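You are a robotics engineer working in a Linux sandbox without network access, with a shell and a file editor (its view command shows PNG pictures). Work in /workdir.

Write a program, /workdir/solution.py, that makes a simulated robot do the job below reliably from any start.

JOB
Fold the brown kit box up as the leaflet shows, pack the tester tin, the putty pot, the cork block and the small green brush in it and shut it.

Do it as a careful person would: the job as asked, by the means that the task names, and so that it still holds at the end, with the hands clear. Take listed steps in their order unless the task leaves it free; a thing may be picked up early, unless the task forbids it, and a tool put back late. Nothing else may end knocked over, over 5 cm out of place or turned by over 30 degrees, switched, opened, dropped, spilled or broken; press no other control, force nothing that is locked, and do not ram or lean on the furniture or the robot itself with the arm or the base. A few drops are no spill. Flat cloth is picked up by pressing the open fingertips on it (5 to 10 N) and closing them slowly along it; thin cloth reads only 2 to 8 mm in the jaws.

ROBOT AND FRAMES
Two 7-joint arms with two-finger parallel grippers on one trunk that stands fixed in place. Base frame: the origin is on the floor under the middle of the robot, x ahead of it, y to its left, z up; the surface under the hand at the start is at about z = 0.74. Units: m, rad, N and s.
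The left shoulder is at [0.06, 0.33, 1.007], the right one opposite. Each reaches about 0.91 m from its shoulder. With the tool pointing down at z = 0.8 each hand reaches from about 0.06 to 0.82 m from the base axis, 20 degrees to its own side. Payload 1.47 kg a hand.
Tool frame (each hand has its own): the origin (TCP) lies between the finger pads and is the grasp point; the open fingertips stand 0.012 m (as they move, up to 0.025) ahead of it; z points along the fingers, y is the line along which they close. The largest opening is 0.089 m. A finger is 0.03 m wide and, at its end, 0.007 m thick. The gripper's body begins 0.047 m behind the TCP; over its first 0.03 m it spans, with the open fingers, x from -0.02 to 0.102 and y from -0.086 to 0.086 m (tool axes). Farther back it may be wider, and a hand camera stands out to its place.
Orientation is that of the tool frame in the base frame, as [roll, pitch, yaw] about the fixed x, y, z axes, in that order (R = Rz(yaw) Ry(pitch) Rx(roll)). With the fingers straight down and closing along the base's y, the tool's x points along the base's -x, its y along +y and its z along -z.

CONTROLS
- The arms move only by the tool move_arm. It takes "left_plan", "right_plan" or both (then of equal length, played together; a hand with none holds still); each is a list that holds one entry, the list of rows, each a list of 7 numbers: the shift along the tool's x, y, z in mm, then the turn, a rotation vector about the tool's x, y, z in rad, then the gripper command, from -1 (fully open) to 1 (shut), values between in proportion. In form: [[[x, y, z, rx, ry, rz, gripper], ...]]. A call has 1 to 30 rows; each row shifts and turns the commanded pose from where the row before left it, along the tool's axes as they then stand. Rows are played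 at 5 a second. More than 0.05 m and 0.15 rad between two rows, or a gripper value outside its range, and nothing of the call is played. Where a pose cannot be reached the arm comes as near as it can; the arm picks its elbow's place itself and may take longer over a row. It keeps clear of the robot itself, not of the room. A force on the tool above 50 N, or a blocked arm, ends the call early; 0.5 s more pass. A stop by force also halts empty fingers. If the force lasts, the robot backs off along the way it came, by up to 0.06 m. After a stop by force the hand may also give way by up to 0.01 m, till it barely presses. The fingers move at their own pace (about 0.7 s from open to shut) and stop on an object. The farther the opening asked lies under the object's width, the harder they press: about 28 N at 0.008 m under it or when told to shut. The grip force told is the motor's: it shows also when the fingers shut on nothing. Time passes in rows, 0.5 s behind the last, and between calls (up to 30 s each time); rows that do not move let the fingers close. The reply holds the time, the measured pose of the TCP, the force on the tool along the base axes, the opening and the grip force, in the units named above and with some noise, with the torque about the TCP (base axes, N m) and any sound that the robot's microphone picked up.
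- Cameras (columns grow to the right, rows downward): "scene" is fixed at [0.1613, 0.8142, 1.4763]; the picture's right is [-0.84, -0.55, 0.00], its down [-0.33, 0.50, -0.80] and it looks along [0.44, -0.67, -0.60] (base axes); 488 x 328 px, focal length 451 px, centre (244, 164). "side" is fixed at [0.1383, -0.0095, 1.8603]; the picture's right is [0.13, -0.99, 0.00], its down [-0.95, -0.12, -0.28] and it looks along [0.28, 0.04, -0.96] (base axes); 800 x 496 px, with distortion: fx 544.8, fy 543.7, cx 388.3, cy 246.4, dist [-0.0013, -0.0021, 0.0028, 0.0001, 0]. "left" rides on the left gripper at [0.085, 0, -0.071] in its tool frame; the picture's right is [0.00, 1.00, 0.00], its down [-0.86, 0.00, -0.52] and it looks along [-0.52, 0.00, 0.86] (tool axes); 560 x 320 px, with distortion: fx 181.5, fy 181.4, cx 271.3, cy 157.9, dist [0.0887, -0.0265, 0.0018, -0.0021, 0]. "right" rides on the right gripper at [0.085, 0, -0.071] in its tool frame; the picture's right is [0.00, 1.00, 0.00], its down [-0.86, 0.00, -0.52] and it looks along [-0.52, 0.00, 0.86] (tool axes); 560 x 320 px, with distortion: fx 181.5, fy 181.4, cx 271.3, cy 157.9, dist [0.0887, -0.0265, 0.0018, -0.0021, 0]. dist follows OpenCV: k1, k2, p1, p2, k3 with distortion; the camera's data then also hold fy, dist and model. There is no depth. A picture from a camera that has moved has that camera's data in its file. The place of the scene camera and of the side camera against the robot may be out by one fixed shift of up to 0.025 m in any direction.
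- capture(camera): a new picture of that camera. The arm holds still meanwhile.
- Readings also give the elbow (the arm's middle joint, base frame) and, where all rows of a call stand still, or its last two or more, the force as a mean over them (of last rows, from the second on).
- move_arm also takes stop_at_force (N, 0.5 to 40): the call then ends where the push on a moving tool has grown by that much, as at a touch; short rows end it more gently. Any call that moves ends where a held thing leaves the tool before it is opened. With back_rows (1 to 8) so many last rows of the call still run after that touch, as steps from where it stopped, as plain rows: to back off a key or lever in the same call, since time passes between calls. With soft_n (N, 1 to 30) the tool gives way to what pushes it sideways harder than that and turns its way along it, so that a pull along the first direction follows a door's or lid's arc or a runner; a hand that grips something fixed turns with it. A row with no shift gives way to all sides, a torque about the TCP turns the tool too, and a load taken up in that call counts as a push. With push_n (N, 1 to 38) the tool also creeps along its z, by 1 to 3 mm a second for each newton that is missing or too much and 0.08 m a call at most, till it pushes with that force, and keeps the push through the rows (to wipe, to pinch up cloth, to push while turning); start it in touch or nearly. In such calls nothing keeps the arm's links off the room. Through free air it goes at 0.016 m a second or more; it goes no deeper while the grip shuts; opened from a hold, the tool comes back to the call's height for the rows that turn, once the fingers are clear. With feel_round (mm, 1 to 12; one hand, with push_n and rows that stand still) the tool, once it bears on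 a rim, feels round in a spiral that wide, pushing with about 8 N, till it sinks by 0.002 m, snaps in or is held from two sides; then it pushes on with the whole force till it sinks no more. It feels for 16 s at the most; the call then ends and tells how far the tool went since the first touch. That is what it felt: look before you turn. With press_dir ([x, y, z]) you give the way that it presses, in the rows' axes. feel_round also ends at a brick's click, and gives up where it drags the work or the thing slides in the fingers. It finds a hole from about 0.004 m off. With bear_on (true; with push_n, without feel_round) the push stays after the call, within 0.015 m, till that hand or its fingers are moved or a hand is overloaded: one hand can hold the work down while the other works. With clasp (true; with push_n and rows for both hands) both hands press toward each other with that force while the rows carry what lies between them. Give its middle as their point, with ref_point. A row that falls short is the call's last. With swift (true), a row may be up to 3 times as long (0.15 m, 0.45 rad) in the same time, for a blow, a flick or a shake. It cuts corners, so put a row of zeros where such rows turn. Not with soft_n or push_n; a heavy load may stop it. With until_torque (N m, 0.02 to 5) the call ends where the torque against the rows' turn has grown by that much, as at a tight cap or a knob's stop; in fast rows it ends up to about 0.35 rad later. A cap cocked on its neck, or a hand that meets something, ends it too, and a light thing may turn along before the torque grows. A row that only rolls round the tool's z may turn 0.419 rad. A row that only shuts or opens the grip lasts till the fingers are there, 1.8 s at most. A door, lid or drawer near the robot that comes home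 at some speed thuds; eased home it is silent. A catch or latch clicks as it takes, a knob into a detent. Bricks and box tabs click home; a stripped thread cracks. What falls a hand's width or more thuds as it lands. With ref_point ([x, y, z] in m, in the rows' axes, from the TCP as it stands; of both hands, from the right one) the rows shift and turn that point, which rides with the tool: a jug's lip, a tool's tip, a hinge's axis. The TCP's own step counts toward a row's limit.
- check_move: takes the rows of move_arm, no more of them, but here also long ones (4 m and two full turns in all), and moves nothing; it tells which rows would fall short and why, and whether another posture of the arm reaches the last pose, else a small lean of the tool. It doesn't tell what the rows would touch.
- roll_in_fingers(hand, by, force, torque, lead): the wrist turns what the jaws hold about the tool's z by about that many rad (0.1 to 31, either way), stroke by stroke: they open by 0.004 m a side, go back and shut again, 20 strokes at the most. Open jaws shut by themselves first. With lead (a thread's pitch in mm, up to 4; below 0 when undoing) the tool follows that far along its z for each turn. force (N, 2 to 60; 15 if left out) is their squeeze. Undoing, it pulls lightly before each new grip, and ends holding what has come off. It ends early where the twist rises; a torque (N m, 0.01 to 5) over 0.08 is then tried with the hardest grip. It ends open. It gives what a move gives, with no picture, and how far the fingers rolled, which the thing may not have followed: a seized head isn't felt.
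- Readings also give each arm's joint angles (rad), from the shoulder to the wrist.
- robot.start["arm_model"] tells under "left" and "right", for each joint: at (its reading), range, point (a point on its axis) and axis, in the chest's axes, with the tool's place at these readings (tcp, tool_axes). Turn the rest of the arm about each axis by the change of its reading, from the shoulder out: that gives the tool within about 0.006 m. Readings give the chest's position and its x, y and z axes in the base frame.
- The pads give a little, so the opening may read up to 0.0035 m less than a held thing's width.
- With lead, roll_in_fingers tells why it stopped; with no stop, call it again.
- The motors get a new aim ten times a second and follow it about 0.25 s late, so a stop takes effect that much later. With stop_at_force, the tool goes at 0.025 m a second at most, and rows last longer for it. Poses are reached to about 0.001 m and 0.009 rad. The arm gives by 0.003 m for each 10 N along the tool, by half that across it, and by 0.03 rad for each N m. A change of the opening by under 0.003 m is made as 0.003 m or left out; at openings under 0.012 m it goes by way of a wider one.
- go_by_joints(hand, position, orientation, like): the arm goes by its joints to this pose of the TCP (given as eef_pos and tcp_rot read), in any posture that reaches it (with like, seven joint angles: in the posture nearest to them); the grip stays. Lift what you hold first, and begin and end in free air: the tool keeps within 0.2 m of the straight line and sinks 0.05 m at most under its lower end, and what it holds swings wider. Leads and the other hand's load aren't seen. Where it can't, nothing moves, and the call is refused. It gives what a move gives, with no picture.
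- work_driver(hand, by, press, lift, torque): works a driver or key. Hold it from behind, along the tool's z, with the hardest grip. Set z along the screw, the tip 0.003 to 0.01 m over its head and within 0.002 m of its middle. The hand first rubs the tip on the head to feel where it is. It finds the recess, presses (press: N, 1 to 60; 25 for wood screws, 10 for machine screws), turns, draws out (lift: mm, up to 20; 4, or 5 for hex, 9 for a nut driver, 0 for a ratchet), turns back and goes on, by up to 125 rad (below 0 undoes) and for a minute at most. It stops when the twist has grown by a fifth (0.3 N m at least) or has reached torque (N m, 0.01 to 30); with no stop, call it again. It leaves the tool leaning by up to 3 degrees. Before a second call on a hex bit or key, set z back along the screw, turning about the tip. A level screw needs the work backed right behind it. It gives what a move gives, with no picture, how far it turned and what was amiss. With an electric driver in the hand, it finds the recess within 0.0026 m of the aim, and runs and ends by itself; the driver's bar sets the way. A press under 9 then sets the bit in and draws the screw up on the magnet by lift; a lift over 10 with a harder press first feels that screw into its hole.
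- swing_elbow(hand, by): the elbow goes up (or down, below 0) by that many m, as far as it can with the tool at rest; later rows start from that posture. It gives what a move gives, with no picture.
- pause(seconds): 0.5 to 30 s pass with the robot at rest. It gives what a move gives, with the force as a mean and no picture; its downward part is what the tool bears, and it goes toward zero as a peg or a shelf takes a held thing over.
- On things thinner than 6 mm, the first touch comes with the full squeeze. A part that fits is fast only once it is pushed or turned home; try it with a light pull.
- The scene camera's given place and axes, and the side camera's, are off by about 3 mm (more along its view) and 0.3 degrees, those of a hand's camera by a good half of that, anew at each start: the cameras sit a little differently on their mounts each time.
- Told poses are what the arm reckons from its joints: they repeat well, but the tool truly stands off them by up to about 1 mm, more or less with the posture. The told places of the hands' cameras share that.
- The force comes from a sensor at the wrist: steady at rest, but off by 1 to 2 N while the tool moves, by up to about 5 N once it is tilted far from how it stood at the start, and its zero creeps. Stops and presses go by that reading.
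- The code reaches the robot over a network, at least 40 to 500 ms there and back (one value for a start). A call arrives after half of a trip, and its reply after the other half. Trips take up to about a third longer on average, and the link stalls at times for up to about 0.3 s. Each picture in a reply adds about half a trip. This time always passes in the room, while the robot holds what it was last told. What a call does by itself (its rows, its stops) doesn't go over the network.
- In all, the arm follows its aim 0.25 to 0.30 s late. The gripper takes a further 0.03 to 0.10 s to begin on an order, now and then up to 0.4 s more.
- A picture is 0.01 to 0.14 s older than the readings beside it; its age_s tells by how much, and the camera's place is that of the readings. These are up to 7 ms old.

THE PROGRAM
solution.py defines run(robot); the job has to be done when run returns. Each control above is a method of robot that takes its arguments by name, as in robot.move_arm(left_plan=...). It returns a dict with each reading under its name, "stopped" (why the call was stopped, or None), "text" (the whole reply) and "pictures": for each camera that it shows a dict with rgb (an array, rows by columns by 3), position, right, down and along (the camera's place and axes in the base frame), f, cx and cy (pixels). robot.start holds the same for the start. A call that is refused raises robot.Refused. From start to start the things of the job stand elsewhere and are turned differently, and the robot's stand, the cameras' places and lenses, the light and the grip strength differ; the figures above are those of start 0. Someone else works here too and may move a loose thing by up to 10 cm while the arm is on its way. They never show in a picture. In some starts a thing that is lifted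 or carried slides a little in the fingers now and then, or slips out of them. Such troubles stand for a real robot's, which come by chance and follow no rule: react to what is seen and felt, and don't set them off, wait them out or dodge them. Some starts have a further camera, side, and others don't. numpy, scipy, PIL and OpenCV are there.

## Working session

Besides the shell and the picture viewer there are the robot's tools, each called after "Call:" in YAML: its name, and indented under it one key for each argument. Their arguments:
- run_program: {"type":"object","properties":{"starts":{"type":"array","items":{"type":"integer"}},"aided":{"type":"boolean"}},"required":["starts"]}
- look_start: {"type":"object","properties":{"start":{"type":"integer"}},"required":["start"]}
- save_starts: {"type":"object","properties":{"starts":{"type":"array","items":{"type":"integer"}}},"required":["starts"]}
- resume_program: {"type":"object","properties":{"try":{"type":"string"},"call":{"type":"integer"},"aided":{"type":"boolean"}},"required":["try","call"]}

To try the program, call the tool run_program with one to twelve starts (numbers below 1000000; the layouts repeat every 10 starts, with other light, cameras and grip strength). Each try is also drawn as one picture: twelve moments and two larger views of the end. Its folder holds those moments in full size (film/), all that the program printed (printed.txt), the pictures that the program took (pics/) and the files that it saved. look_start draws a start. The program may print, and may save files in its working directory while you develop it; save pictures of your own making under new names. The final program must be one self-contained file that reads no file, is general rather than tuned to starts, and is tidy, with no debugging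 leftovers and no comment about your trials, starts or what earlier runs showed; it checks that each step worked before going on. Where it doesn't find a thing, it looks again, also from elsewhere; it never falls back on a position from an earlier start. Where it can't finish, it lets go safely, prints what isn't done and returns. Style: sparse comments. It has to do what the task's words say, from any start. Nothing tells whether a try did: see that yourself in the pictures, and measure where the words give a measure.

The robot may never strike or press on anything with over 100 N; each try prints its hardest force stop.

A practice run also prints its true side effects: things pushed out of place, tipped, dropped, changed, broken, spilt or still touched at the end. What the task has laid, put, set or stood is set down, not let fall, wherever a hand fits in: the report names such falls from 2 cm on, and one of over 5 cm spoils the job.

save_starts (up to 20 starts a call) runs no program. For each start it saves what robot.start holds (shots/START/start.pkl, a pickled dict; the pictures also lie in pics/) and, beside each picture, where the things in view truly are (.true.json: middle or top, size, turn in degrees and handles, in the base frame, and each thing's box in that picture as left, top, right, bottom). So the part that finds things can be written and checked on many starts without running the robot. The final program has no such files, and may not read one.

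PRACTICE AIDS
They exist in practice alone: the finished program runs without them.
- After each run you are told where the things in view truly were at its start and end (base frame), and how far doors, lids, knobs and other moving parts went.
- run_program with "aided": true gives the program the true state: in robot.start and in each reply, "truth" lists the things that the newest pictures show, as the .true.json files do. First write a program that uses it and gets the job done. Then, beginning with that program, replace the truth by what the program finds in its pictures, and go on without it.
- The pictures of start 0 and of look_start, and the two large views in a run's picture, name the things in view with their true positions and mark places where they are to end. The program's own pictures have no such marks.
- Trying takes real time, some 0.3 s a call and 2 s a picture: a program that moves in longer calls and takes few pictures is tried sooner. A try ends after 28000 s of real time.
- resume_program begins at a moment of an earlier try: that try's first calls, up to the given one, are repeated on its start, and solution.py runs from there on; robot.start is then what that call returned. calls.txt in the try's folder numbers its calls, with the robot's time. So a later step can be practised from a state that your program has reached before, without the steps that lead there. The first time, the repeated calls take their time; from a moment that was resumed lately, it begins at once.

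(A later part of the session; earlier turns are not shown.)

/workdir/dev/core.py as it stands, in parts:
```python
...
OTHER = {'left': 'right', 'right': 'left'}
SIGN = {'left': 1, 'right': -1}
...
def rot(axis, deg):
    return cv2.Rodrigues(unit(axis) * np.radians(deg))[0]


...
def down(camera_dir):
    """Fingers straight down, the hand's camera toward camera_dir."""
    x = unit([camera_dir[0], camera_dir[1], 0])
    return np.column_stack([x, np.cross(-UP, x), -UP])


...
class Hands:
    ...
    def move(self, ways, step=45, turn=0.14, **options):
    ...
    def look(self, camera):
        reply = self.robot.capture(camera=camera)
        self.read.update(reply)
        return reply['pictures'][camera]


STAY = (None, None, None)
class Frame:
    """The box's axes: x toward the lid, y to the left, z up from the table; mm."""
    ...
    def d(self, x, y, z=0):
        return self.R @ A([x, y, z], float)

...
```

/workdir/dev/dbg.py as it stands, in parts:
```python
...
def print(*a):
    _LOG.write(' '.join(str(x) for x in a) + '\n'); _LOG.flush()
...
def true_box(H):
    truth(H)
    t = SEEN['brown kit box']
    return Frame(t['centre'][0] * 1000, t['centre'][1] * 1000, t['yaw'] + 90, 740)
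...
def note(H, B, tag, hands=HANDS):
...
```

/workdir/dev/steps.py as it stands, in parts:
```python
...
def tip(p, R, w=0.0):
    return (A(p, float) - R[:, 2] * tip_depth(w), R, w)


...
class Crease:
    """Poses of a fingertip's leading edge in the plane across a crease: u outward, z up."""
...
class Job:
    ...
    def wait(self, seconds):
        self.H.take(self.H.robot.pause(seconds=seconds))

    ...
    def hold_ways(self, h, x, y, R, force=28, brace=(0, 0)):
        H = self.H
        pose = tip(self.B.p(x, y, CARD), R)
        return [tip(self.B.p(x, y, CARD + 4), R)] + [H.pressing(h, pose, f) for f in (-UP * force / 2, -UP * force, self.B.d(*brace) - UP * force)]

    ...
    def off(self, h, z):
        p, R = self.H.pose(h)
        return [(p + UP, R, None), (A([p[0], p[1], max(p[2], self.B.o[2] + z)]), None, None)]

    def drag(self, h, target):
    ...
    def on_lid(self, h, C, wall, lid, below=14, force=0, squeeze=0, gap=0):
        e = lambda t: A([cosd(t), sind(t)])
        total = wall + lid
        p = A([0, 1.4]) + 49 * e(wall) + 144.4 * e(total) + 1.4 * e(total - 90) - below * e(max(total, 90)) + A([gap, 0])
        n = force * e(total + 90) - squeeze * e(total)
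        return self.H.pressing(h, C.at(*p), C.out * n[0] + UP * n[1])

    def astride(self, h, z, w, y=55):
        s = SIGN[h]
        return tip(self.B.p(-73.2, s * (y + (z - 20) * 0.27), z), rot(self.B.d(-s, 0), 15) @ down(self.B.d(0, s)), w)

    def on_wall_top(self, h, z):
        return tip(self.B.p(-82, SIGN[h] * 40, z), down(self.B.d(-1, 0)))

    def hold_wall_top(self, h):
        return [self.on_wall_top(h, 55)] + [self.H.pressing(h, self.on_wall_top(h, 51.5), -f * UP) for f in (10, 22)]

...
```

View /workdir/tmp/m.png

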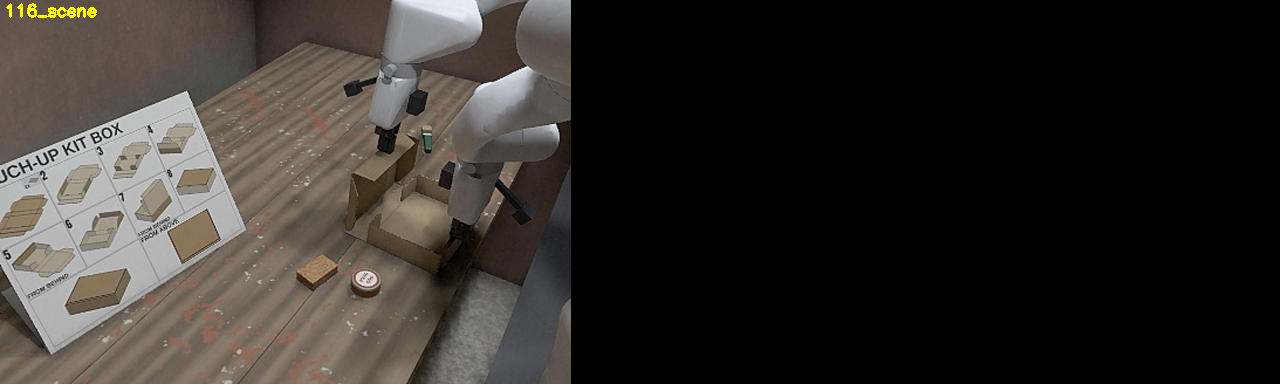

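```bash
cd /workdir && cat dev/mk.sh && cat dev/core.py && cat dev/dbg.py
```

```text
#!/bin/bash
# mk.sh MAINFILE [RUN CALL]
cd /workdir
if [ -n "$2" ]; then R="($2, $3)"; else R=None; fi
{ cat dev/core.py; echo "RESUME = $R"; cat dev/dbg.py dev/steps.py dev/$1; } > solution.py
python3 -c "import ast;ast.parse(open('/workdir/solution.py').read())"
import numpy as np, cv2
from scipy.spatial.transform import Rotation as Rot

A = np.array
HANDS = ('left', 'right')
OTHER = {'left': 'right', 'right': 'left'}
SIGN = {'left': 1, 'right': -1}
UP = A([0.0, 0.0, 1.0])
OPEN = 88.8
STRICT = True


class Abort(Exception):
    pass


def unit(v):
    v = A(v, float)
    return v / np.linalg.norm(v)


def rot(axis, deg):
    return cv2.Rodrigues(unit(axis) * np.radians(deg))[0]


def sind(a):
    return np.sin(np.radians(a))


def cosd(a):
    return np.cos(np.radians(a))


def down(camera_dir):
    """Fingers straight down, the hand's camera toward camera_dir."""
    x = unit([camera_dir[0], camera_dir[1], 0])
    return np.column_stack([x, np.cross(-UP, x), -UP])


def tip_depth(width):
    return np.sqrt(54.7 ** 2 - (width / 2 - 9.4) ** 2) - 29.5


class Arm:
    """An arm's joints, and how far they give under a load."""
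    JOINT_GIVE = A([0.92, 0.79, 1.12, 1.4, 4.8, 0.9, 14.6]) * 1e-3

    def __init__(self, model, chest):
        self.zero = A(model['at'])
        self.points = A(model['point']) + chest
        self.axes = A([unit(a) for a in model['axis']])

    def joints(self, angles):
        R, t = np.eye(3), np.zeros(3)
        points, axes = [], []
        for p, a, d in zip(self.points, self.axes, A(angles) - self.zero):
            points.append(R @ p + t)
            axes.append(R @ a)
            Q = cv2.Rodrigues(a * d)[0]
            R, t = R @ Q, R @ (p - Q @ p) + t
        return A(points), A(axes)

    def give(self, angles, point, along):
        """mm per N at a point of the tool."""
        points, axes = self.joints(angles)
        J = np.cross(axes, point / 1000 - points).T
        return 1000 * (J * self.JOINT_GIVE) @ J.T + 0.13 * np.eye(3) + 0.16 * np.outer(along, along)


class Hands:
    """Both arms; poses are (TCP in mm, rotation, opening in mm)."""

    def __init__(self, robot):
        self.robot = robot
        self.read = dict(robot.start)
        self.reply = robot.start
        self.aim = {}
        self.arm = {h: Arm(self.read['arm_model'][h], A(self.read['chest position'])) for h in HANDS}
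        for h in HANDS:
            shut = self.read[h + '_grip_force'] > 5
            self.aim[h] = (*self.pose(h), 0.0 if shut else self.width(h))

    def pose(self, h):
        return (A(self.read[h + '_eef_pos']) * 1000,
                Rot.from_euler('xyz', self.read[h + '_tcp_rot']).as_matrix())

    def width(self, h):
        return self.read[h + '_grip_width'] * 1000

    def force(self, h):
        return A(self.reply.get(h + '_mean force', self.read[h + '_wrist_force']))

    def pressing(self, h, pose, force):
        """The aim at which the hand stands at the pose and pushes with the force."""
        p, R = self.pose(h)
        give = self.arm[h].give(self.read[h + '_joint angles'], p + 24 * R[:, 2], R[:, 2])
        return (pose[0] + give @ force, *pose[1:])

    def take(self, reply):
        self.read.update(reply)
        self.reply = reply
        return reply

    def track(self, h, ways, step, turn):
        p, R, w = self.aim[h]
        out = []
        for q, Q, v in ways:
            q = p if q is None else A(q, float)
            Q = R if Q is None else Q
            w = w if v is None else v
            rv = Rot.from_matrix(R.T @ Q).as_rotvec()
            n = max(1, int(np.ceil(max(np.linalg.norm(q - p) / step, np.linalg.norm(rv) / turn))))
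            out += [(p + (q - p) * i / n, R @ cv2.Rodrigues(rv * i / n)[0], w) for i in range(1, n + 1)]
            p, R = q, Q
        return out

    def rows(self, h, track):
        p, R, _ = self.aim[h]
        out = []
        for q, Q, w in track:
            grip = np.clip(1 - 2 * w / OPEN, -1, 1)
            out.append([float(x) for x in (*(R.T @ (q - p)), *Rot.from_matrix(R.T @ Q).as_rotvec(), grip)])
            p, R = q, Q
        return [out]

    def move(self, ways, step=45, turn=0.14, **options):
        if options.get('swift'):
            step, turn = max(step, 80), max(turn, 0.36)
        tracks = {h: self.track(h, v, step, turn) for h, v in ways.items()}
        n = max(map(len, tracks.values()))
        tracks = {h: t + t[-1:] * (n - len(t)) for h, t in tracks.items()}
        for i in range(0, n, 30):
            part = {h: t[i:i + 30] for h, t in tracks.items()}
            reply = self.take(self.robot.move_arm(**{h + '_plan': self.rows(h, t) for h, t in part.items()}, **options))
            self.aim.update({h: t[-1] for h, t in part.items()})
            self.resync(part, reply['stopped'])
            if reply['stopped']:
                print('stopped:', reply['stopped'][:120])
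                if STRICT and 'stop_at_force' not in options:
                    raise Abort
                return False
        return True

    def resync(self, moved, stopped):
        for h in HANDS:
            p, R = self.pose(h)
            q, Q, w = self.aim[h]
            load = np.linalg.norm(self.force(h))
            off = np.linalg.norm(p - q)
            twist = np.linalg.norm(Rot.from_matrix(Q.T @ R).as_rotvec())
            if stopped or off > 3 + 0.9 * load or twist > 0.04 + 0.004 * load:
                if not stopped:
                    print('fell short', h, np.round(p - q, 1), round(twist, 3), self.read[h + '_joint angles'], [l for l in self.reply['text'].split('\n') if ' hand ' in l])
                    if STRICT:
                        raise Abort
                self.aim[h] = (p, R, w)
            elif h in moved and load < 1.2:
                self.aim[h] = (q + 0.25 * (p - q), Q, w)

    def look(self, camera):
        reply = self.robot.capture(camera=camera)
        self.read.update(reply)
        return reply['pictures'][camera]


STAY = (None, None, None)


class Frame:
    """The box's axes: x toward the lid, y to the left, z up from the table; mm."""

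    def __init__(self, x, y, yaw, z):
        self.o = A([x, y, z], float)
        self.yaw = yaw
        self.R = rot(UP, yaw)

    def p(self, x, y, z):
        return self.o + self.R @ A([x, y, z], float)

    def d(self, x, y, z=0):
        return self.R @ A([x, y, z], float)

    def local(self, p):
        return self.R.T @ (A(p) - self.o)
np.set_printoptions(precision=1, suppress=True, linewidth=170)
_LOG = open('log.txt', 'w')
def print(*a):
    _LOG.write(' '.join(str(x) for x in a) + '\n'); _LOG.flush()
KEYS = {'right side': 'rs', 'left side': 'ls', 'right front ear': 'rfe', 'left front ear': 'lfe', 'right back ear': 'rbe',
        'left back ear': 'lbe', 'front wall': 'fw', 'wall top': 'wt', 'inner wall': 'iw', 'back wall': 'bw', 'lid': 'lid',
        'right lid wing': 'rw', 'left lid wing': 'lw', 'lid flap': 'flap'}
SEEN = {}
SHOWN = {}
def truth(H):
    T = {t['name'].replace('brown kit box ', ''): t for t in H.read.get('truth', [])}
    SEEN.update(T)
    return T
def true_box(H):
    truth(H)
    t = SEEN['brown kit box']
    return Frame(t['centre'][0] * 1000, t['centre'][1] * 1000, t['yaw'] + 90, 740)
def true_angle(H, k):
    truth(H)
    return [t['now'] for n, t in SEEN.items() if KEYS.get(n, n) == k][0]
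_calls = [0]
def note(H, B, tag, hands=HANDS):
    out = '#%d %5.1f %-9s' % (_calls[0], H.read['t'], tag)
    for h in hands:
        p, R = H.pose(h)
        out += ' %s%s F%s w%.0f' % (h[0], B.local(p + R[:, 2] * tip_depth(H.width(h))), B.R.T @ H.force(h), H.width(h))
    T = truth(H)
    for n, t in sorted(T.items()):
        if 'now' in t and abs(t['now']) > 0.6 and abs(t['now'] - SHOWN.get(n, 0)) > 1.5:
            SHOWN[n] = t['now']
            out += ' %s=%.0f' % (KEYS.get(n, n), t['now'])
    bx = T.get('brown kit box')
    if bx:
        out += ' box%s %.0f t%s' % (np.round(B.local(A(bx['centre']) * 1000)), bx['yaw'] + 90 - B.yaw, bx['tilt'])
    extra = [l for l in H.reply['text'].split('\n') if not l.startswith(('t:', 'left_', 'right_', 'left joints', 'right joints', 'chest', 'stopped'))]
    print(out, *extra)

import pickle, builtins
class Tape:
    """Records replies; on a resume the first calls are answered from an earlier record."""
    def __init__(s, robot):
        s.robot, s.Refused, s.items, s.old = robot, robot.Refused, [], []
        s.start = robot.start
        if RESUME:
            import glob
            s.start, s.old = pickle.load(open(glob.glob('/workdir/runs/%03d_*/tape.pkl' % RESUME[0])[0], 'rb'))
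            s.old = s.old[:RESUME[1]]
    def __getattr__(s, name):
        def call(**kw):
            n = len(s.items)
            if n < len(s.old):
                nm, k, reply = s.old[n]
                same = nm == name and k.keys() == kw.keys() and all(
                    k[a] == kw[a] or (np.shape(k[a]) == np.shape(kw[a]) and np.allclose(k[a], kw[a], atol=0.02)) for a in k)
                if not same:
                    print('TAPE MISMATCH at call', n + 1, nm, name)
                    if nm != name: raise Abort
                kw = k
            else:
                reply = getattr(s.robot, name)(**kw)
            s.items.append((name, kw, reply))
            _calls[0] = n + 1
            return reply
        return call
    def save(s):
        pickle.dump((dict(s.start), [(a, b, dict(c)) for a, b, c in s.items]), open('tape.pkl', 'wb'))
def taped(main, robot):
    import traceback
    T = Tape(robot)
    try:
        main(T)
    except Abort:
        print('abort')
        T.capture(camera='scene')
    except Exception:
        print(traceback.format_exc())
    T.save()
def run(robot):
    taped(main, robot)
```

```bash
cd /workdir && cat dev/steps.py && cat dev/x3.py
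```

```text
CARD = 2.8
FINGER = 6.0


def tip(p, R, w=0.0):
    return (A(p, float) - R[:, 2] * tip_depth(w), R, w)


def span(a, b, step):
    return np.linspace(a, b, int(np.ceil(abs(b - a) / step)) + 1)[1:]


class Crease:
    """Poses of a fingertip's leading edge in the plane across a crease: u outward, z up."""

    def __init__(self, foot, out, R, width=0.0):
        self.foot, self.out, self.R, self.width = foot, out, R, width
        self.side = -np.round(R.T @ out)

    def edge(self, w):
        return A([self.side[0] * 15, self.side[1] * (w / 2 + FINGER), tip_depth(w)])

    def at(self, u, z, w=None):
        w = self.width if w is None else w
        return (self.foot + self.out * u + UP * z - self.R @ self.edge(w), self.R, w)

    def where(self, H, h):
        p, Q = H.pose(h)
        d = p + Q @ self.edge(H.width(h)) - self.foot
        return A([d @ self.out, d[2]])

    def arc(self, t, r):
        return self.at(r * cosd(t) + 1.4 * sind(t), r * sind(t) + 1.4 * (1 - cosd(t)))

    def under(self, t, r, below=8):
        low = max(t, 90)
        return self.at(r * cosd(t) + 1.4 * sind(t) - below * cosd(low), r * sind(t) + 1.4 * (1 - cosd(t)) - below * sind(low))

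    def load(self, t, squeeze, turning):
        return self.out * (-squeeze * cosd(t) - turning * sind(t)) + UP * (turning * cosd(t) - squeeze * sind(t))


class Job:
    def __init__(self, robot):
        self.H = Hands(robot)
        self.B = true_box(self.H)
        self.holder = None

    def wait(self, seconds):
        self.H.take(self.H.robot.pause(seconds=seconds))

    def holder_pose(self, h, lean=25):
        return rot(self.B.d(-SIGN[h], 0), lean) @ down(self.B.d(1, 0))

    def press_ways(self, h, x, y, R, force=32, brace=(0, 0)):
        p = tip(self.B.p(x, y, CARD + 1), R)[0]
        radial = unit([p[0] - 60, p[1] - 330 * SIGN[h], 0])
        q = p - force * (0.48 * UP + 0.2 * radial)
        return [(p + 3 * UP, R, 0), ((p + q) / 2, R, 0), (q, R, 0), (q + 0.6 * self.B.d(*brace), R, 0)]

    def lift_ways(self, h, z):
        p = self.H.aim[h][0]
        return [(A([p[0], p[1], max(p[2], self.B.o[2] + z)]), None, None)]

    def take_places(self, h, work, hold):
        """The other hand comes over the spot that it will press, this one to its work."""
        o = OTHER[h]
        Rh = self.holder_pose(o)
        ways = {k: self.lift_ways(k, 100) for k in HANDS}
        self.H.move({h: ways[h] + work, o: ways[o] + [tip(self.B.p(*hold, 80), Rh), tip(self.B.p(*hold, 15), Rh)]}, swift=True)
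        return Rh

    def find_edge(self, h, C, length, holding):
        ways = [C.at(length + 9, 4), C.at(length + 8, -1), C.at(length + 3, -1), C.at(length - 1, -1), C.at(length - 5.5, -1), STAY]
        self.H.move({h: ways, **holding})
        note(self.H, self.B, 'edge')
        u, z = C.where(self.H, h)
        print('edge', u - length, z)
        C.foot = C.foot + C.out * (u - length) + UP * (z - 0.7)

    def hold_ways(self, h, x, y, R, force=28, brace=(0, 0)):
        H = self.H
        pose = tip(self.B.p(x, y, CARD), R)
        return [tip(self.B.p(x, y, CARD + 4), R)] + [H.pressing(h, pose, f) for f in (-UP * force / 2, -UP * force, self.B.d(*brace) - UP * force)]

    def meet_edge(self, h, C, length, holding):
        H = self.H
        on_table = lambda u, push=0: H.pressing(h, C.at(length + u, 0), -C.out * push - 3 * UP)
        H.move({h: [C.at(length + 9, 4), on_table(7), on_table(3), on_table(0, 2), on_table(0, 7), STAY], **holding})
        for more in (-2.5, -5, -7.5):
            note(H, self.B, 'edge')
            if H.force(h) @ C.out > 3.5:
                break
            H.move({h: [on_table(more, 7), STAY]})
        u, z = C.where(H, h)
        print('edge', u - length, z)
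        C.foot = C.foot + C.out * (u - length) + UP * z

    def fold_side(self, h):
        H, B, s, o = self.H, self.B, SIGN[h], OTHER[h]
        C = Crease(B.p(0, s * 106.5, 0), B.d(0, s), down(B.d(1, 0)))
        hold = (0, -s * 25)
        Rh = self.take_places(h, [C.at(59, 85), C.at(59, 15)], hold)
        self.find_edge(h, C, 49, {o: self.press_ways(o, *hold, Rh, brace=(0, 6 * s))})
        squeeze = lambda t: np.interp(t, [0, 10, 60, 100, 125], [6.5, 10, 10, 6.5, 3])
        H.move({h: [C.arc(t, 49 - squeeze(t)) for t in (0, 3, 7, 12, 19, 28, 40, 52, 65, 80, 95, 110, 125, 140, 152)]})
        note(H, B, 'over')
        self.wait(7)
        note(H, B, 'held', [h])
        H.move({h: [C.arc(t, 48) for t in (135, 118, 100, 85)] + [C.arc(75, 60)]})
        note(H, B, 'free', [h])

    def fold_ear(self, h, end):
        H, B, s = self.H, self.B, SIGN[h]
        R = down(B.d(1, 0))

        def at(t, gap=0, z=20):
            along = A([end * cosd(t), -s * sind(t)])
            normal = A([end * sind(t), s * cosd(t)])
            corner = A([15 * np.clip(normal[0] * 4, -1, 1), FINGER * np.clip(normal[1] * 4, -1, 1)])
            return tip(B.p(*(A([end * 73.2, s * 109]) + 44 * along + (1.4 + gap) * normal + corner), z), R)
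        H.move({h: self.lift_ways(h, 90) + [at(0, 20, 66), at(0, 20)]})
        H.move({h: [at(t) for t in (0, 15, 35, 55, 75, 90, 105, 125, 145, 165)]})
        note(H, B, 'ear', [h])
        H.move({h: [at(145), at(125), at(105), at(90, 5), at(85, 8, 66)]})
        note(H, B, 'free', [h])

    def ear_at(self, h, end, t, gap=0, z=20):
        s = SIGN[h]
        along = A([end * cosd(t), -s * sind(t)])
        normal = A([end * sind(t), s * cosd(t)])
        corner = A([15 * np.clip(normal[0] * 4, -1, 1), FINGER * np.clip(normal[1] * 4, -1, 1)])
        return tip(self.B.p(*(A([end * 73.2, s * 109]) + 44 * along + (1.4 + gap) * normal + corner), z), down(self.B.d(1, 0)))

    def fold_ears(self, h, holding):
        H, B, s = self.H, self.B, SIGN[h]
        beside = lambda x, y: tip(B.p(x, s * y, 28), down(B.d(1, 0)))
        sweep = lambda end: [self.ear_at(h, end, t) for t in (0, 15, 35, 55, 75, 90, 105, 125, 145, 165)]
        back = lambda end: [self.ear_at(h, end, t) for t in (145, 125, 105)] + [self.ear_at(h, end, 88, 6)]
        H.move({h: [self.ear_at(h, 1, 0, 22)] * 3 + sweep(1), **holding})
        note(H, B, 'ear', [h])
        H.move({h: back(1) + [beside(98, 140), beside(-112, 142)] + sweep(-1)})
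        note(H, B, 'ear', [h])
        H.move({h: back(-1) + [beside(-98, 140), beside(-45, 140), beside(-45, 122), beside(-45, 113), beside(-45, 113), beside(-45, 135)]})
        note(H, B, 'nudged', [h])

    def front_wall(self, h, holding):
        H, B, s = self.H, self.B, SIGN[h]
        C = Crease(B.p(-129, s * 20, 0), B.d(-1, 0), down(B.d(0, s)))
        H.move({h: self.lift_ways(h, 85) + [C.at(61, 70), C.at(61, 15)]}, swift=True)
        self.meet_edge(h, C, 51, holding)
        squeeze = lambda t: np.interp(t, [0, 8, 40, 65], [9, 14, 14, 12])
        turning = lambda t: np.interp(t, [0, 3, 30], [0.5, 1.5, 5.3])
        for ts in ((0, 2, 5, 9, 15), (22, 30), (40, 50, 62)):
            H.move({h: [H.pressing(h, C.arc(t, 51), C.load(t, squeeze(t), turning(t))) for t in ts]})
            note(H, B, 'bend')
            if true_angle(H, 'wt') < 2: raise Abort
        note(H, B, 'bent')
        H.move({h: [C.arc(50, 48), C.arc(36, 51), C.arc(28, 62), C.at(62, 20), C.at(60, 5)]})
        note(H, B, 'free', [h])
        C.foot = B.p(-76.5, s * 20, 0)
        e = lambda t: A([cosd(t), sind(t)])

        def on_inner(wall, top, inner, below=12, force=0):
            total = wall + top + inner
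            p = A([0, 1.4]) + 49.1 * e(wall) + 6.7 * e(wall + top) + 47.7 * e(total) + 1.4 * e(total - 90)
            p = p - below * e(max(total, 90)) - A([2 * FINGER * np.clip((total - 172) / 30, 0, 1), 0])
            n = force * e(total + 90)
            return H.pressing(h, C.at(p[0], max(p[1], 3)), C.out * n[0] + UP * n[1])
        H.move({h: [on_inner(*k) for k in ((0, 7, 5), (0, 14, 11), (4, 22, 16), (10, 30, 20), (20, 36, 22), (32, 38, 22), (45, 38, 20))]})
        note(H, B, 'half', [h])
        if true_angle(H, 'fw') < 15: raise Abort
        H.move({h: [on_inner(*k, force=3) for k in ((57, 36, 20), (69, 36, 20), (80, 36, 20), (88, 40, 20))]})
        note(H, B, 'up', [h])
        H.move({h: [on_inner(*k, below=10, force=6) for k in ((89, 52, 20), (89, 68, 21))]})
        note(H, B, 'level', [h])
        H.move({h: [on_inner(*k, below=10, force=7) for k in ((89, 82, 22), (89, 90, 28))]})
        note(H, B, 'rolled', [h])
        H.move({h: [on_inner(*k, below=10, force=7) for k in ((89, 90, 38), (89, 90, 48))]})
        note(H, B, 'rolled', [h])
        o = OTHER[h]
        R = rot(B.d(s, 0), 15) @ down(B.d(0, -s))
        pinch = lambda x, z, w: tip(B.p(-76.5 + x, -s * 68 - s * (z - 20) * 0.27, z), R, w)
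        H.move({o: self.lift_ways(o, 75) + [tip(B.p(0, -s * 110, 110), rot(B.d(s, 0), 20) @ down(B.d(1, -s))), pinch(18, 100, 66)]}, swift=True)
        note(H, B, 'alone')
        H.move({o: [pinch(18, 60, 66), pinch(18, 26, 66)]})
        note(H, B, 'astride')
        H.look(o)
        H.move({o: [pinch(18, 10, 66), pinch(18, 10, 48), STAY]})
        note(H, B, 'low')
        H.move({o: [pinch(14, 10, 36), pinch(10, 10, 24), STAY]})
        note(H, B, 'pinch')
        H.move({o: [pinch(8, 10, 0), pinch(5, 10, 0), STAY]})
        note(H, B, 'shut')
        H.move({o: [pinch(3.5, 10, 0), STAY], h: self.lift_ways(h, 95) + [tip(B.p(-72, s * 20, 66), C.R)]})
        note(H, B, 'shut')
        H.move({o: [pinch(3.5, 10, 16), STAY]})
        for f in (8, 28):
            H.move({h: [H.pressing(h, tip(B.p(-72, s * 20, 52), C.R), -UP * f), STAY]})
            note(H, B, 'press')
        H.move({h: [tip(B.p(-72, s * 20, z), C.R) for z in (53, 70)]})
        note(H, B, 'off')

    def off(self, h, z):
        p, R = self.H.pose(h)
        return [(p + UP, R, None), (A([p[0], p[1], max(p[2], self.B.o[2] + z)]), None, None)]

    def drag(self, h, target):
        H, B = self.H, self.B
        H.move({h: [(None, None, 0), STAY], OTHER[h]: self.off(OTHER[h], 110)})
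        self.B = B = true_box(H)
        p, R = H.pose(h)
        ways = []
        for k in np.linspace(0, 1, 7)[1:]:
            k = k * k * (3 - 2 * k)
            F = Frame(*(B.o + k * (target.o - B.o))[:2], B.yaw + k * (target.yaw - B.yaw), B.o[2])
            ways.append((F.p(*B.local(p)), F.R @ B.R.T @ R, 0))
        H.move({h: ways + [STAY, (None, None, 30), STAY]})
        self.B = true_box(H)
        note(H, target, 'dragged')

    def bend(self, h, C, length, turning, over, seconds):
        H = self.H
        lift = lambda t: H.pressing(h, C.arc(t, length), C.load(t, turning * np.interp(t, [0, 8, 30, 45], [1.8, 2.7, 2.7, 2.2]),
                                                                 turning * np.interp(t, [0, 3, 20], [0.1, 0.3, 1])))
        H.move({h: [lift(t) for t in (0, 2, 5, 9, 15, 23, 33, 45)]})
        note(H, self.B, 'bend')
        push = lambda t: H.pressing(h, C.under(t, length), C.load(t, turning * np.interp(t, [20, 45, 85], [1.6, 1.4, 0]), turning * np.interp(t, [18, 35, 100], [0.3, 1, 0.8])))
        H.move({h: [C.arc(30, length), C.arc(20, length + 5), C.under(18, length + 5), C.under(18, length + 1)] + [push(t) for t in (19, 24, 32, 44, 58, 74)]})
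        note(H, self.B, 'again', [h])
        H.move({h: [push(t) for t in span(74, over, 16)]})
        note(H, self.B, 'over')
        if seconds:
            self.wait(seconds)
        H.move({h: [C.under(t, length) for t in span(over, 0.55 * over, 18)] + [C.arc(0.5 * over, length + 14)]})
        note(H, self.B, 'free', [h])

    def fold_flap(self, h, over, seconds):
        H, B, s, o = self.H, self.B, SIGN[h], OTHER[h]
        C = Crease(B.p(268.5, s * 12, 0), B.d(1, 0), down(B.d(0, s)))
        Rh = rot(B.d(s, 0), 22) @ down(B.d(cosd(25), -s * sind(25)))
        hold = (180, -s * 22)
        H.move({h: self.off(h, 100) + [C.at(51, 90), C.at(51, 15)],
                o: self.off(o, 100) + [tip(B.p(20, -s * 90, 95), H.aim[o][1]), tip(B.p(*hold, 80), Rh), tip(B.p(*hold, 15), Rh)]}, swift=True)
        self.meet_edge(h, C, 40.5, {o: self.hold_ways(o, *hold, Rh, 32, (8, 0))})
        self.bend(h, C, 40.5, 6.2, over, seconds)

    def fold_wing(self, h, over, seconds):
        H, B, s, o = self.H, self.B, SIGN[h], OTHER[h]
        C = Crease(B.p(197, s * 102, 0), B.d(0, s), down(B.d(1, 0)))
        Rh = self.holder_pose(o)
        hold = (192, -s * 22)
        H.move({h: self.off(h, 100) + [C.at(53, 85), C.at(53, 15)],
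                o: self.off(o, 100) + [tip(B.p(hold[0], -s * 60, 85), Rh), tip(B.p(*hold, 60), Rh), tip(B.p(*hold, 15), Rh)]}, swift=True)
        self.meet_edge(h, C, 41.5, {o: self.hold_ways(o, *hold, Rh, 28, (0, 5 * s))})
        self.bend(h, C, 41.5, 3.9, over, seconds)

    def on_lid(self, h, C, wall, lid, below=14, force=0, squeeze=0, gap=0):
        e = lambda t: A([cosd(t), sind(t)])
        total = wall + lid
        p = A([0, 1.4]) + 49 * e(wall) + 144.4 * e(total) + 1.4 * e(total - 90) - below * e(max(total, 90)) + A([gap, 0])
        n = force * e(total + 90) - squeeze * e(total)
        return self.H.pressing(h, C.at(*p), C.out * n[0] + UP * n[1])

    def astride(self, h, z, w, y=55):
        s = SIGN[h]
        return tip(self.B.p(-73.2, s * (y + (z - 20) * 0.27), z), rot(self.B.d(-s, 0), 15) @ down(self.B.d(0, s)), w)

    def on_wall_top(self, h, z):
        return tip(self.B.p(-82, SIGN[h] * 40, z), down(self.B.d(-1, 0)))

    def hold_wall_top(self, h):
        return [self.on_wall_top(h, 55)] + [self.H.pressing(h, self.on_wall_top(h, 51.5), -f * UP) for f in (10, 22)]

    def raise_back(self, h):
        H, B, s, o = self.H, self.B, SIGN[h], OTHER[h]
        C = Crease(B.p(76.5, s * 10, 0), B.d(1, 0), down(B.d(1, 0)))
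        on = lambda *a, **k: self.on_lid(h, C, *a, **k)
        H.move({h: self.off(h, 110) + [C.at(206, 90), C.at(206, 15)],
                o: self.off(o, 110) + [tip(B.p(40, -s * 120, 110), down(B.d(0, s))), self.on_wall_top(o, 100), self.on_wall_top(o, 64)]}, swift=True)
        self.meet_edge(h, C, 193.4, {o: self.hold_wall_top(o)})
        print(H.read[o + '_joint angles'])
        H.move({h: [on(*k, below=0, force=1.6, squeeze=7) for k in ((0, 0), (0.5, 0.5), (2, 2), (5, 5), (11, 10), (20, 13), (30, 14))]})
        note(H, B, 'lifted')
        if true_angle(H, 'bw') + true_angle(H, 'lid') < 20: raise Abort
        H.move({h: [on(22, 5, 0, squeeze=5), on(12, 0, 0, squeeze=3), on(8, 0, 0, gap=6), on(7, 0, 20, gap=6), on(5, 6, 20, squeeze=7)]
                + [on(*k, 20, force=1.6, squeeze=7) for k in ((6, 9), (11, 14), (23, 15), (36, 14), (49, 12))]})
        note(H, B, 'again')
        if true_angle(H, 'bw') + true_angle(H, 'lid') < 50: raise Abort
        H.move({h: [on(*k, 20, force=1.5) for k in ((60, 12), (70, 12), (80, 12))] + [C.at(2, 140), C.at(1, 100)]})
        note(H, B, 'up')
        H.move({h: [C.at(1.5, 70), H.pressing(h, C.at(1.4, 38), -8 * C.out), STAY]})
        note(H, B, 'upright')
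        self.wait(6)
        note(H, B, 'held')
        H.move({h: [C.at(6, 70), C.at(15, 120), C.at(30, 160)] + [on(*k, 20) for k in ((58, 12), (46, 12))] + [on(34, 12, 20, gap=12)]})
        note(H, B, 'free')

    def shut(self, h):
        H, B, s, o = self.H, self.B, SIGN[h], OTHER[h]
        C = Crease(B.p(76.5, s * 10, 0), B.d(1, 0), down(B.d(1, 0)))
        on = lambda *a, **k: self.on_lid(h, C, *a, **k)
        H.move({h: [on(*k, 20, force=1.5, squeeze=2) for k in ((36, 12), (48, 12), (60, 12), (70, 12), (80, 12))] + [C.at(2, 140), C.at(1, 100)]})
        note(H, B, 'up')
        for lids in ((10, 20), (30, 38), (45, 52)):
            H.move({h: [on(90, t, 92 - t / 3, force=4) for t in lids]})
            note(H, B, 'lid')
            if true_angle(H, 'lid') < 10: raise Abort
        H.look('scene')
        H.move({h: [on(90, 57, 70, force=4)]})
        H.move({o: self.off(o, 70) + [tip(B.p(-100, -s * 130, 110), H.aim[o][1])]})
        note(H, B, 'alone')
        for ks in (((88, 66, 64), (86, 74, 58)), ((85, 80, 52), (85, 85, 46)), ((87, 88, 40), (90, 90, 32))):
            H.move({h: [on(*k, force=3) for k in ks]})
            note(H, B, 'lid', [h])
        H.move({h: [on(90, 90, 30, force=12, squeeze=-4), STAY]})
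        note(H, B, 'pressed', [h])
        self.wait(4)
        H.move({h: self.off(h, 60) + self.off(h, 120)[1:]})
        note(H, B, 'off', [h])
        self.wait(4)
        note(H, B, 'later', [h])
def main(robot):
    J = Job(robot); H = J.H; B = J.B
    H.move({h: [(B.p(0, SIGN[h] * 170, 200), down(B.d(0, -SIGN[h])), None), (B.p(0, SIGN[h] * 120, 150), down(B.d(1, 0)), None)] for h in HANDS}, swift=True)
    H.look('left'); H.look('right')
    J.fold_side('right')
    if true_angle(H, 'rs') < 60: raise Abort
    J.B = true_box(H)
    J.fold_side('left')
    if true_angle(H, 'ls') < 60: raise Abort
    J.B = true_box(H)
    J.fold_ear('left', -1)
    J.fold_ear('left', 1)
    H.look('left')
    J.B = B = true_box(H)
    R = down(B.d(1, 0))
    H.move({'left': [tip(B.p(*p), R) for p in ((45, 140, 66), (45, 140, 28), (45, 122, 28), (45, 113, 28), (45, 113, 28), (45, 135, 28))]})
    note(H, B, 'nudged', ['left'])
    hold = (30, 22)
    Rh = J.take_places('right', [J.ear_at('right', 1, 0, 22, 80), J.ear_at('right', 1, 0, 22, 40)], hold)
    J.fold_ears('right', {'left': J.press_ways('left', *hold, Rh, brace=(-5, 0))})
    H.look('scene'); H.look('right')
    J.B = true_box(H)
    J.front_wall('right', {'left': J.hold_ways('left', 32, 22, Rh, 30, (-7, -2))})
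    H.look('scene'); H.look('left')
    B = J.B
    J.drag('left', Frame(*B.p(-120, 0, 0)[:2], B.yaw, 740))
    J.fold_flap('right', 160, 4)
    H.look('right')
    J.B = true_box(H)
    J.fold_wing('right', 135, 0)
    J.B = true_box(H)
    J.fold_wing('left', 135, 0)
    H.look('scene'); H.look('left')
    J.B = true_box(H)
    J.raise_back('right')
    J.shut('right')
    H.look('scene'); H.look('right')
```

```bash
cd /workdir && python3 - <<'E'
s=open('dev/steps.py').read()
i=s.index('    def raise_back(self, h):')
s=s[:i]+'''    def swung(self, pose, wall, lid, pull=0):
        B = self.B
        axis = B.d(0, -1)
        p, R, w = pose
        p = p + B.d(pull, 0)
        for x, t in ((125.5, lid), (76.5, wall)):
            Q, c = rot(axis, t), B.p(x, 0, 1.4)
            p, R = c + Q @ (p - c), Q @ R
        return p, R, w

    def take_wall(self, h):
        H, B = self.H, self.B
        H.move({h: self.off(h, 110) + [tip(B.p(30, SIGN[h] * 110, 110), down(B.d(1, SIGN[h]))), self.astride(h, 90, 30)], OTHER[h]: self.off(OTHER[h], 110)}, swift=True)
        H.move({h: [self.astride(h, 60, 30), self.astride(h, 25, 30)]})
        note(H, B, 'astride')

    def raise_back(self, h):
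        H, B, s, o = self.H, self.B, SIGN[h], OTHER[h]
        R = rot(B.d(-s, 0), 50) @ down(B.d(0, -s))
        grip = tip(B.p(268, s * 15, 21), R)[0]
        back = lambda d, w: (grip - R[:, 2] * d, R, w)
        Rh = rot(B.d(-SIGN[o], 0), 25) @ down(B.d(-1, 0))
        hold = (-25, -s * 35)
        H.move({h: self.off(h, 110) + [tip(B.p(230, s * 90, 110), down(B.d(1, -s))), back(90, 34)],
                o: self.off(o, 110) + [tip(B.p(-20, -s * 90, 110), down(B.d(*d))) for d in ((1, 0), (0, s))] + [tip(B.p(hold[0], -s * 70, 90), Rh), tip(B.p(*hold, 15), Rh)]}, swift=True)
        note(H, B, 'over')
        H.move({h: [back(45, 34), back(0, 34), back(0, 34), back(0, 34), back(0, 0), STAY, STAY], o: self.hold_ways(o, *hold, Rh, 26)})
        note(H, B, 'pinched')
        print(H.read[h + '_joint angles'], H.read[o + '_joint angles'])
        for ks in (((1, 1), (4, 3), (10, 6), (18, 8), (26, 8), (34, 8)), ((42, 8), (50, 8), (58, 8), (66, 8)), ((74, 8), (82, 8), (90, 8)), ((91, 14),)):
            H.move({h: [self.swung(back(0, 0), *k, pull=2.5) for k in ks]})
            note(H, B, 'lifted')
            print(H.read[h + '_joint angles'])
        H.look('scene')
        self.wait(4)
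        H.move({h: [self.swung(back(0, 0), t, 3, 1) for t in (84, 76, 68, 60, 52)]})
        note(H, B, 'back')
        H.move({h: [self.swung(back(d, 40), 52, 3) for d in (0, 0, 0, 35, 70)], o: self.off(o, 90)})
        note(H, B, 'free')

    def shut(self, h):
        H, B, s, o = self.H, self.B, SIGN[h], OTHER[h]
        C = Crease(B.p(76.5, s * 10, 0), B.d(1, 0), down(B.d(1, 0)))
        on = lambda *a, **k: self.on_lid(h, C, *a, **k)
        H.move({h: [tip(B.p(120, s * 170, 240), down(B.d(1, -s))), on(30, 0, -110, gap=8), on(30, 0, 55, gap=8)],
                o: [self.on_wall_top(o, 90), self.on_wall_top(o, 64)]}, swift=True)
        note(H, B, 'behind')
        H.move({h: [on(*k) for k in ((32, 0, 54), (38, 0, 51), (46, 2, 46), (54, 6, 40), (64, 9, 33), (74, 10, 26), (84, 10, 20))], o: self.hold_wall_top(o)})
        note(H, B, 'up')
        for lids in ((12, 20), (30, 38), (45, 52)):
            H.move({h: [on(90, t, 22, force=2) for t in lids]})
            note(H, B, 'lid')
        H.look('scene')
        H.move({o: self.off(o, 70) + [tip(B.p(-100, -s * 130, 110), H.aim[o][1])]})
        note(H, B, 'alone')
        for ks in (((89, 60, 24), (88, 68, 26)), ((86, 74, 26), (85, 79, 26)), ((85, 84, 26), (87, 88, 26)), ((90, 90, 26),)):
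            H.move({h: [on(*k, force=3) for k in ks]})
            note(H, B, 'lid', [h])
        H.move({h: [on(90, 90, 24, force=12, squeeze=-4), STAY]})
        note(H, B, 'pressed', [h])
        self.wait(4)
        H.move({h: self.off(h, 60) + self.off(h, 120)[1:]})
        note(H, B, 'off', [h])
        self.wait(4)
        note(H, B, 'later', [h])
'''
open('dev/steps.py','w').write(s)
s=open('dev/x3.py').read()
s=s.replace("""    J.raise_back('right')
""","""    J.take_wall('left')
    B = J.B
    print(B.o, B.yaw)
    J.drag('left', Frame(465, B.o[1], B.yaw, 740))
    J.raise_back('right')
    H.look('scene')
    J.B = true_box(H)
""")
open('dev/x3.py','w').write(s)
E
tail -5 runs/029*/log.txt | cut -c1-250; sed -n 70,80p runs/029*/calls.txt; dev/mk.sh x3.py 29 75
```

```text
edge 1.4464327787873046 -0.6368752776672864
#70 143.3 bend      l[195.9 139.7  27.1] F[-0.1  8.2  1.7] w0 r[192.1 -22.    3. ] F[-1.  -4.4 28.5] w0 lw=43 box[-1. -0.  2.] 0 t0
#71 146.0 again     l[197.1 122.7  33.9] F[0.3 4.2 1.8] w0 lw=74 box[-1. -0.  2.] 0 t0
#72 147.5 over      l[197.6  86.8  26.3] F[1.4 2.  2.8] w0 r[192.1 -22.    3. ] F[-1.  -4.5 28.6] w0 lw=134 box[-1. -0.  2.] 0 t0
#73 149.4 free      l[196.6 132.4  51.9] F[-0.2  0.1  0. ] w0 lw=68 box[-1. -0.  2.] 0 t0
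70 143.3 s move_arm
71 146.0 s move_arm
72 147.5 s move_arm
73 149.4 s move_arm
74 149.5 s capture
75 149.7 s capture
```

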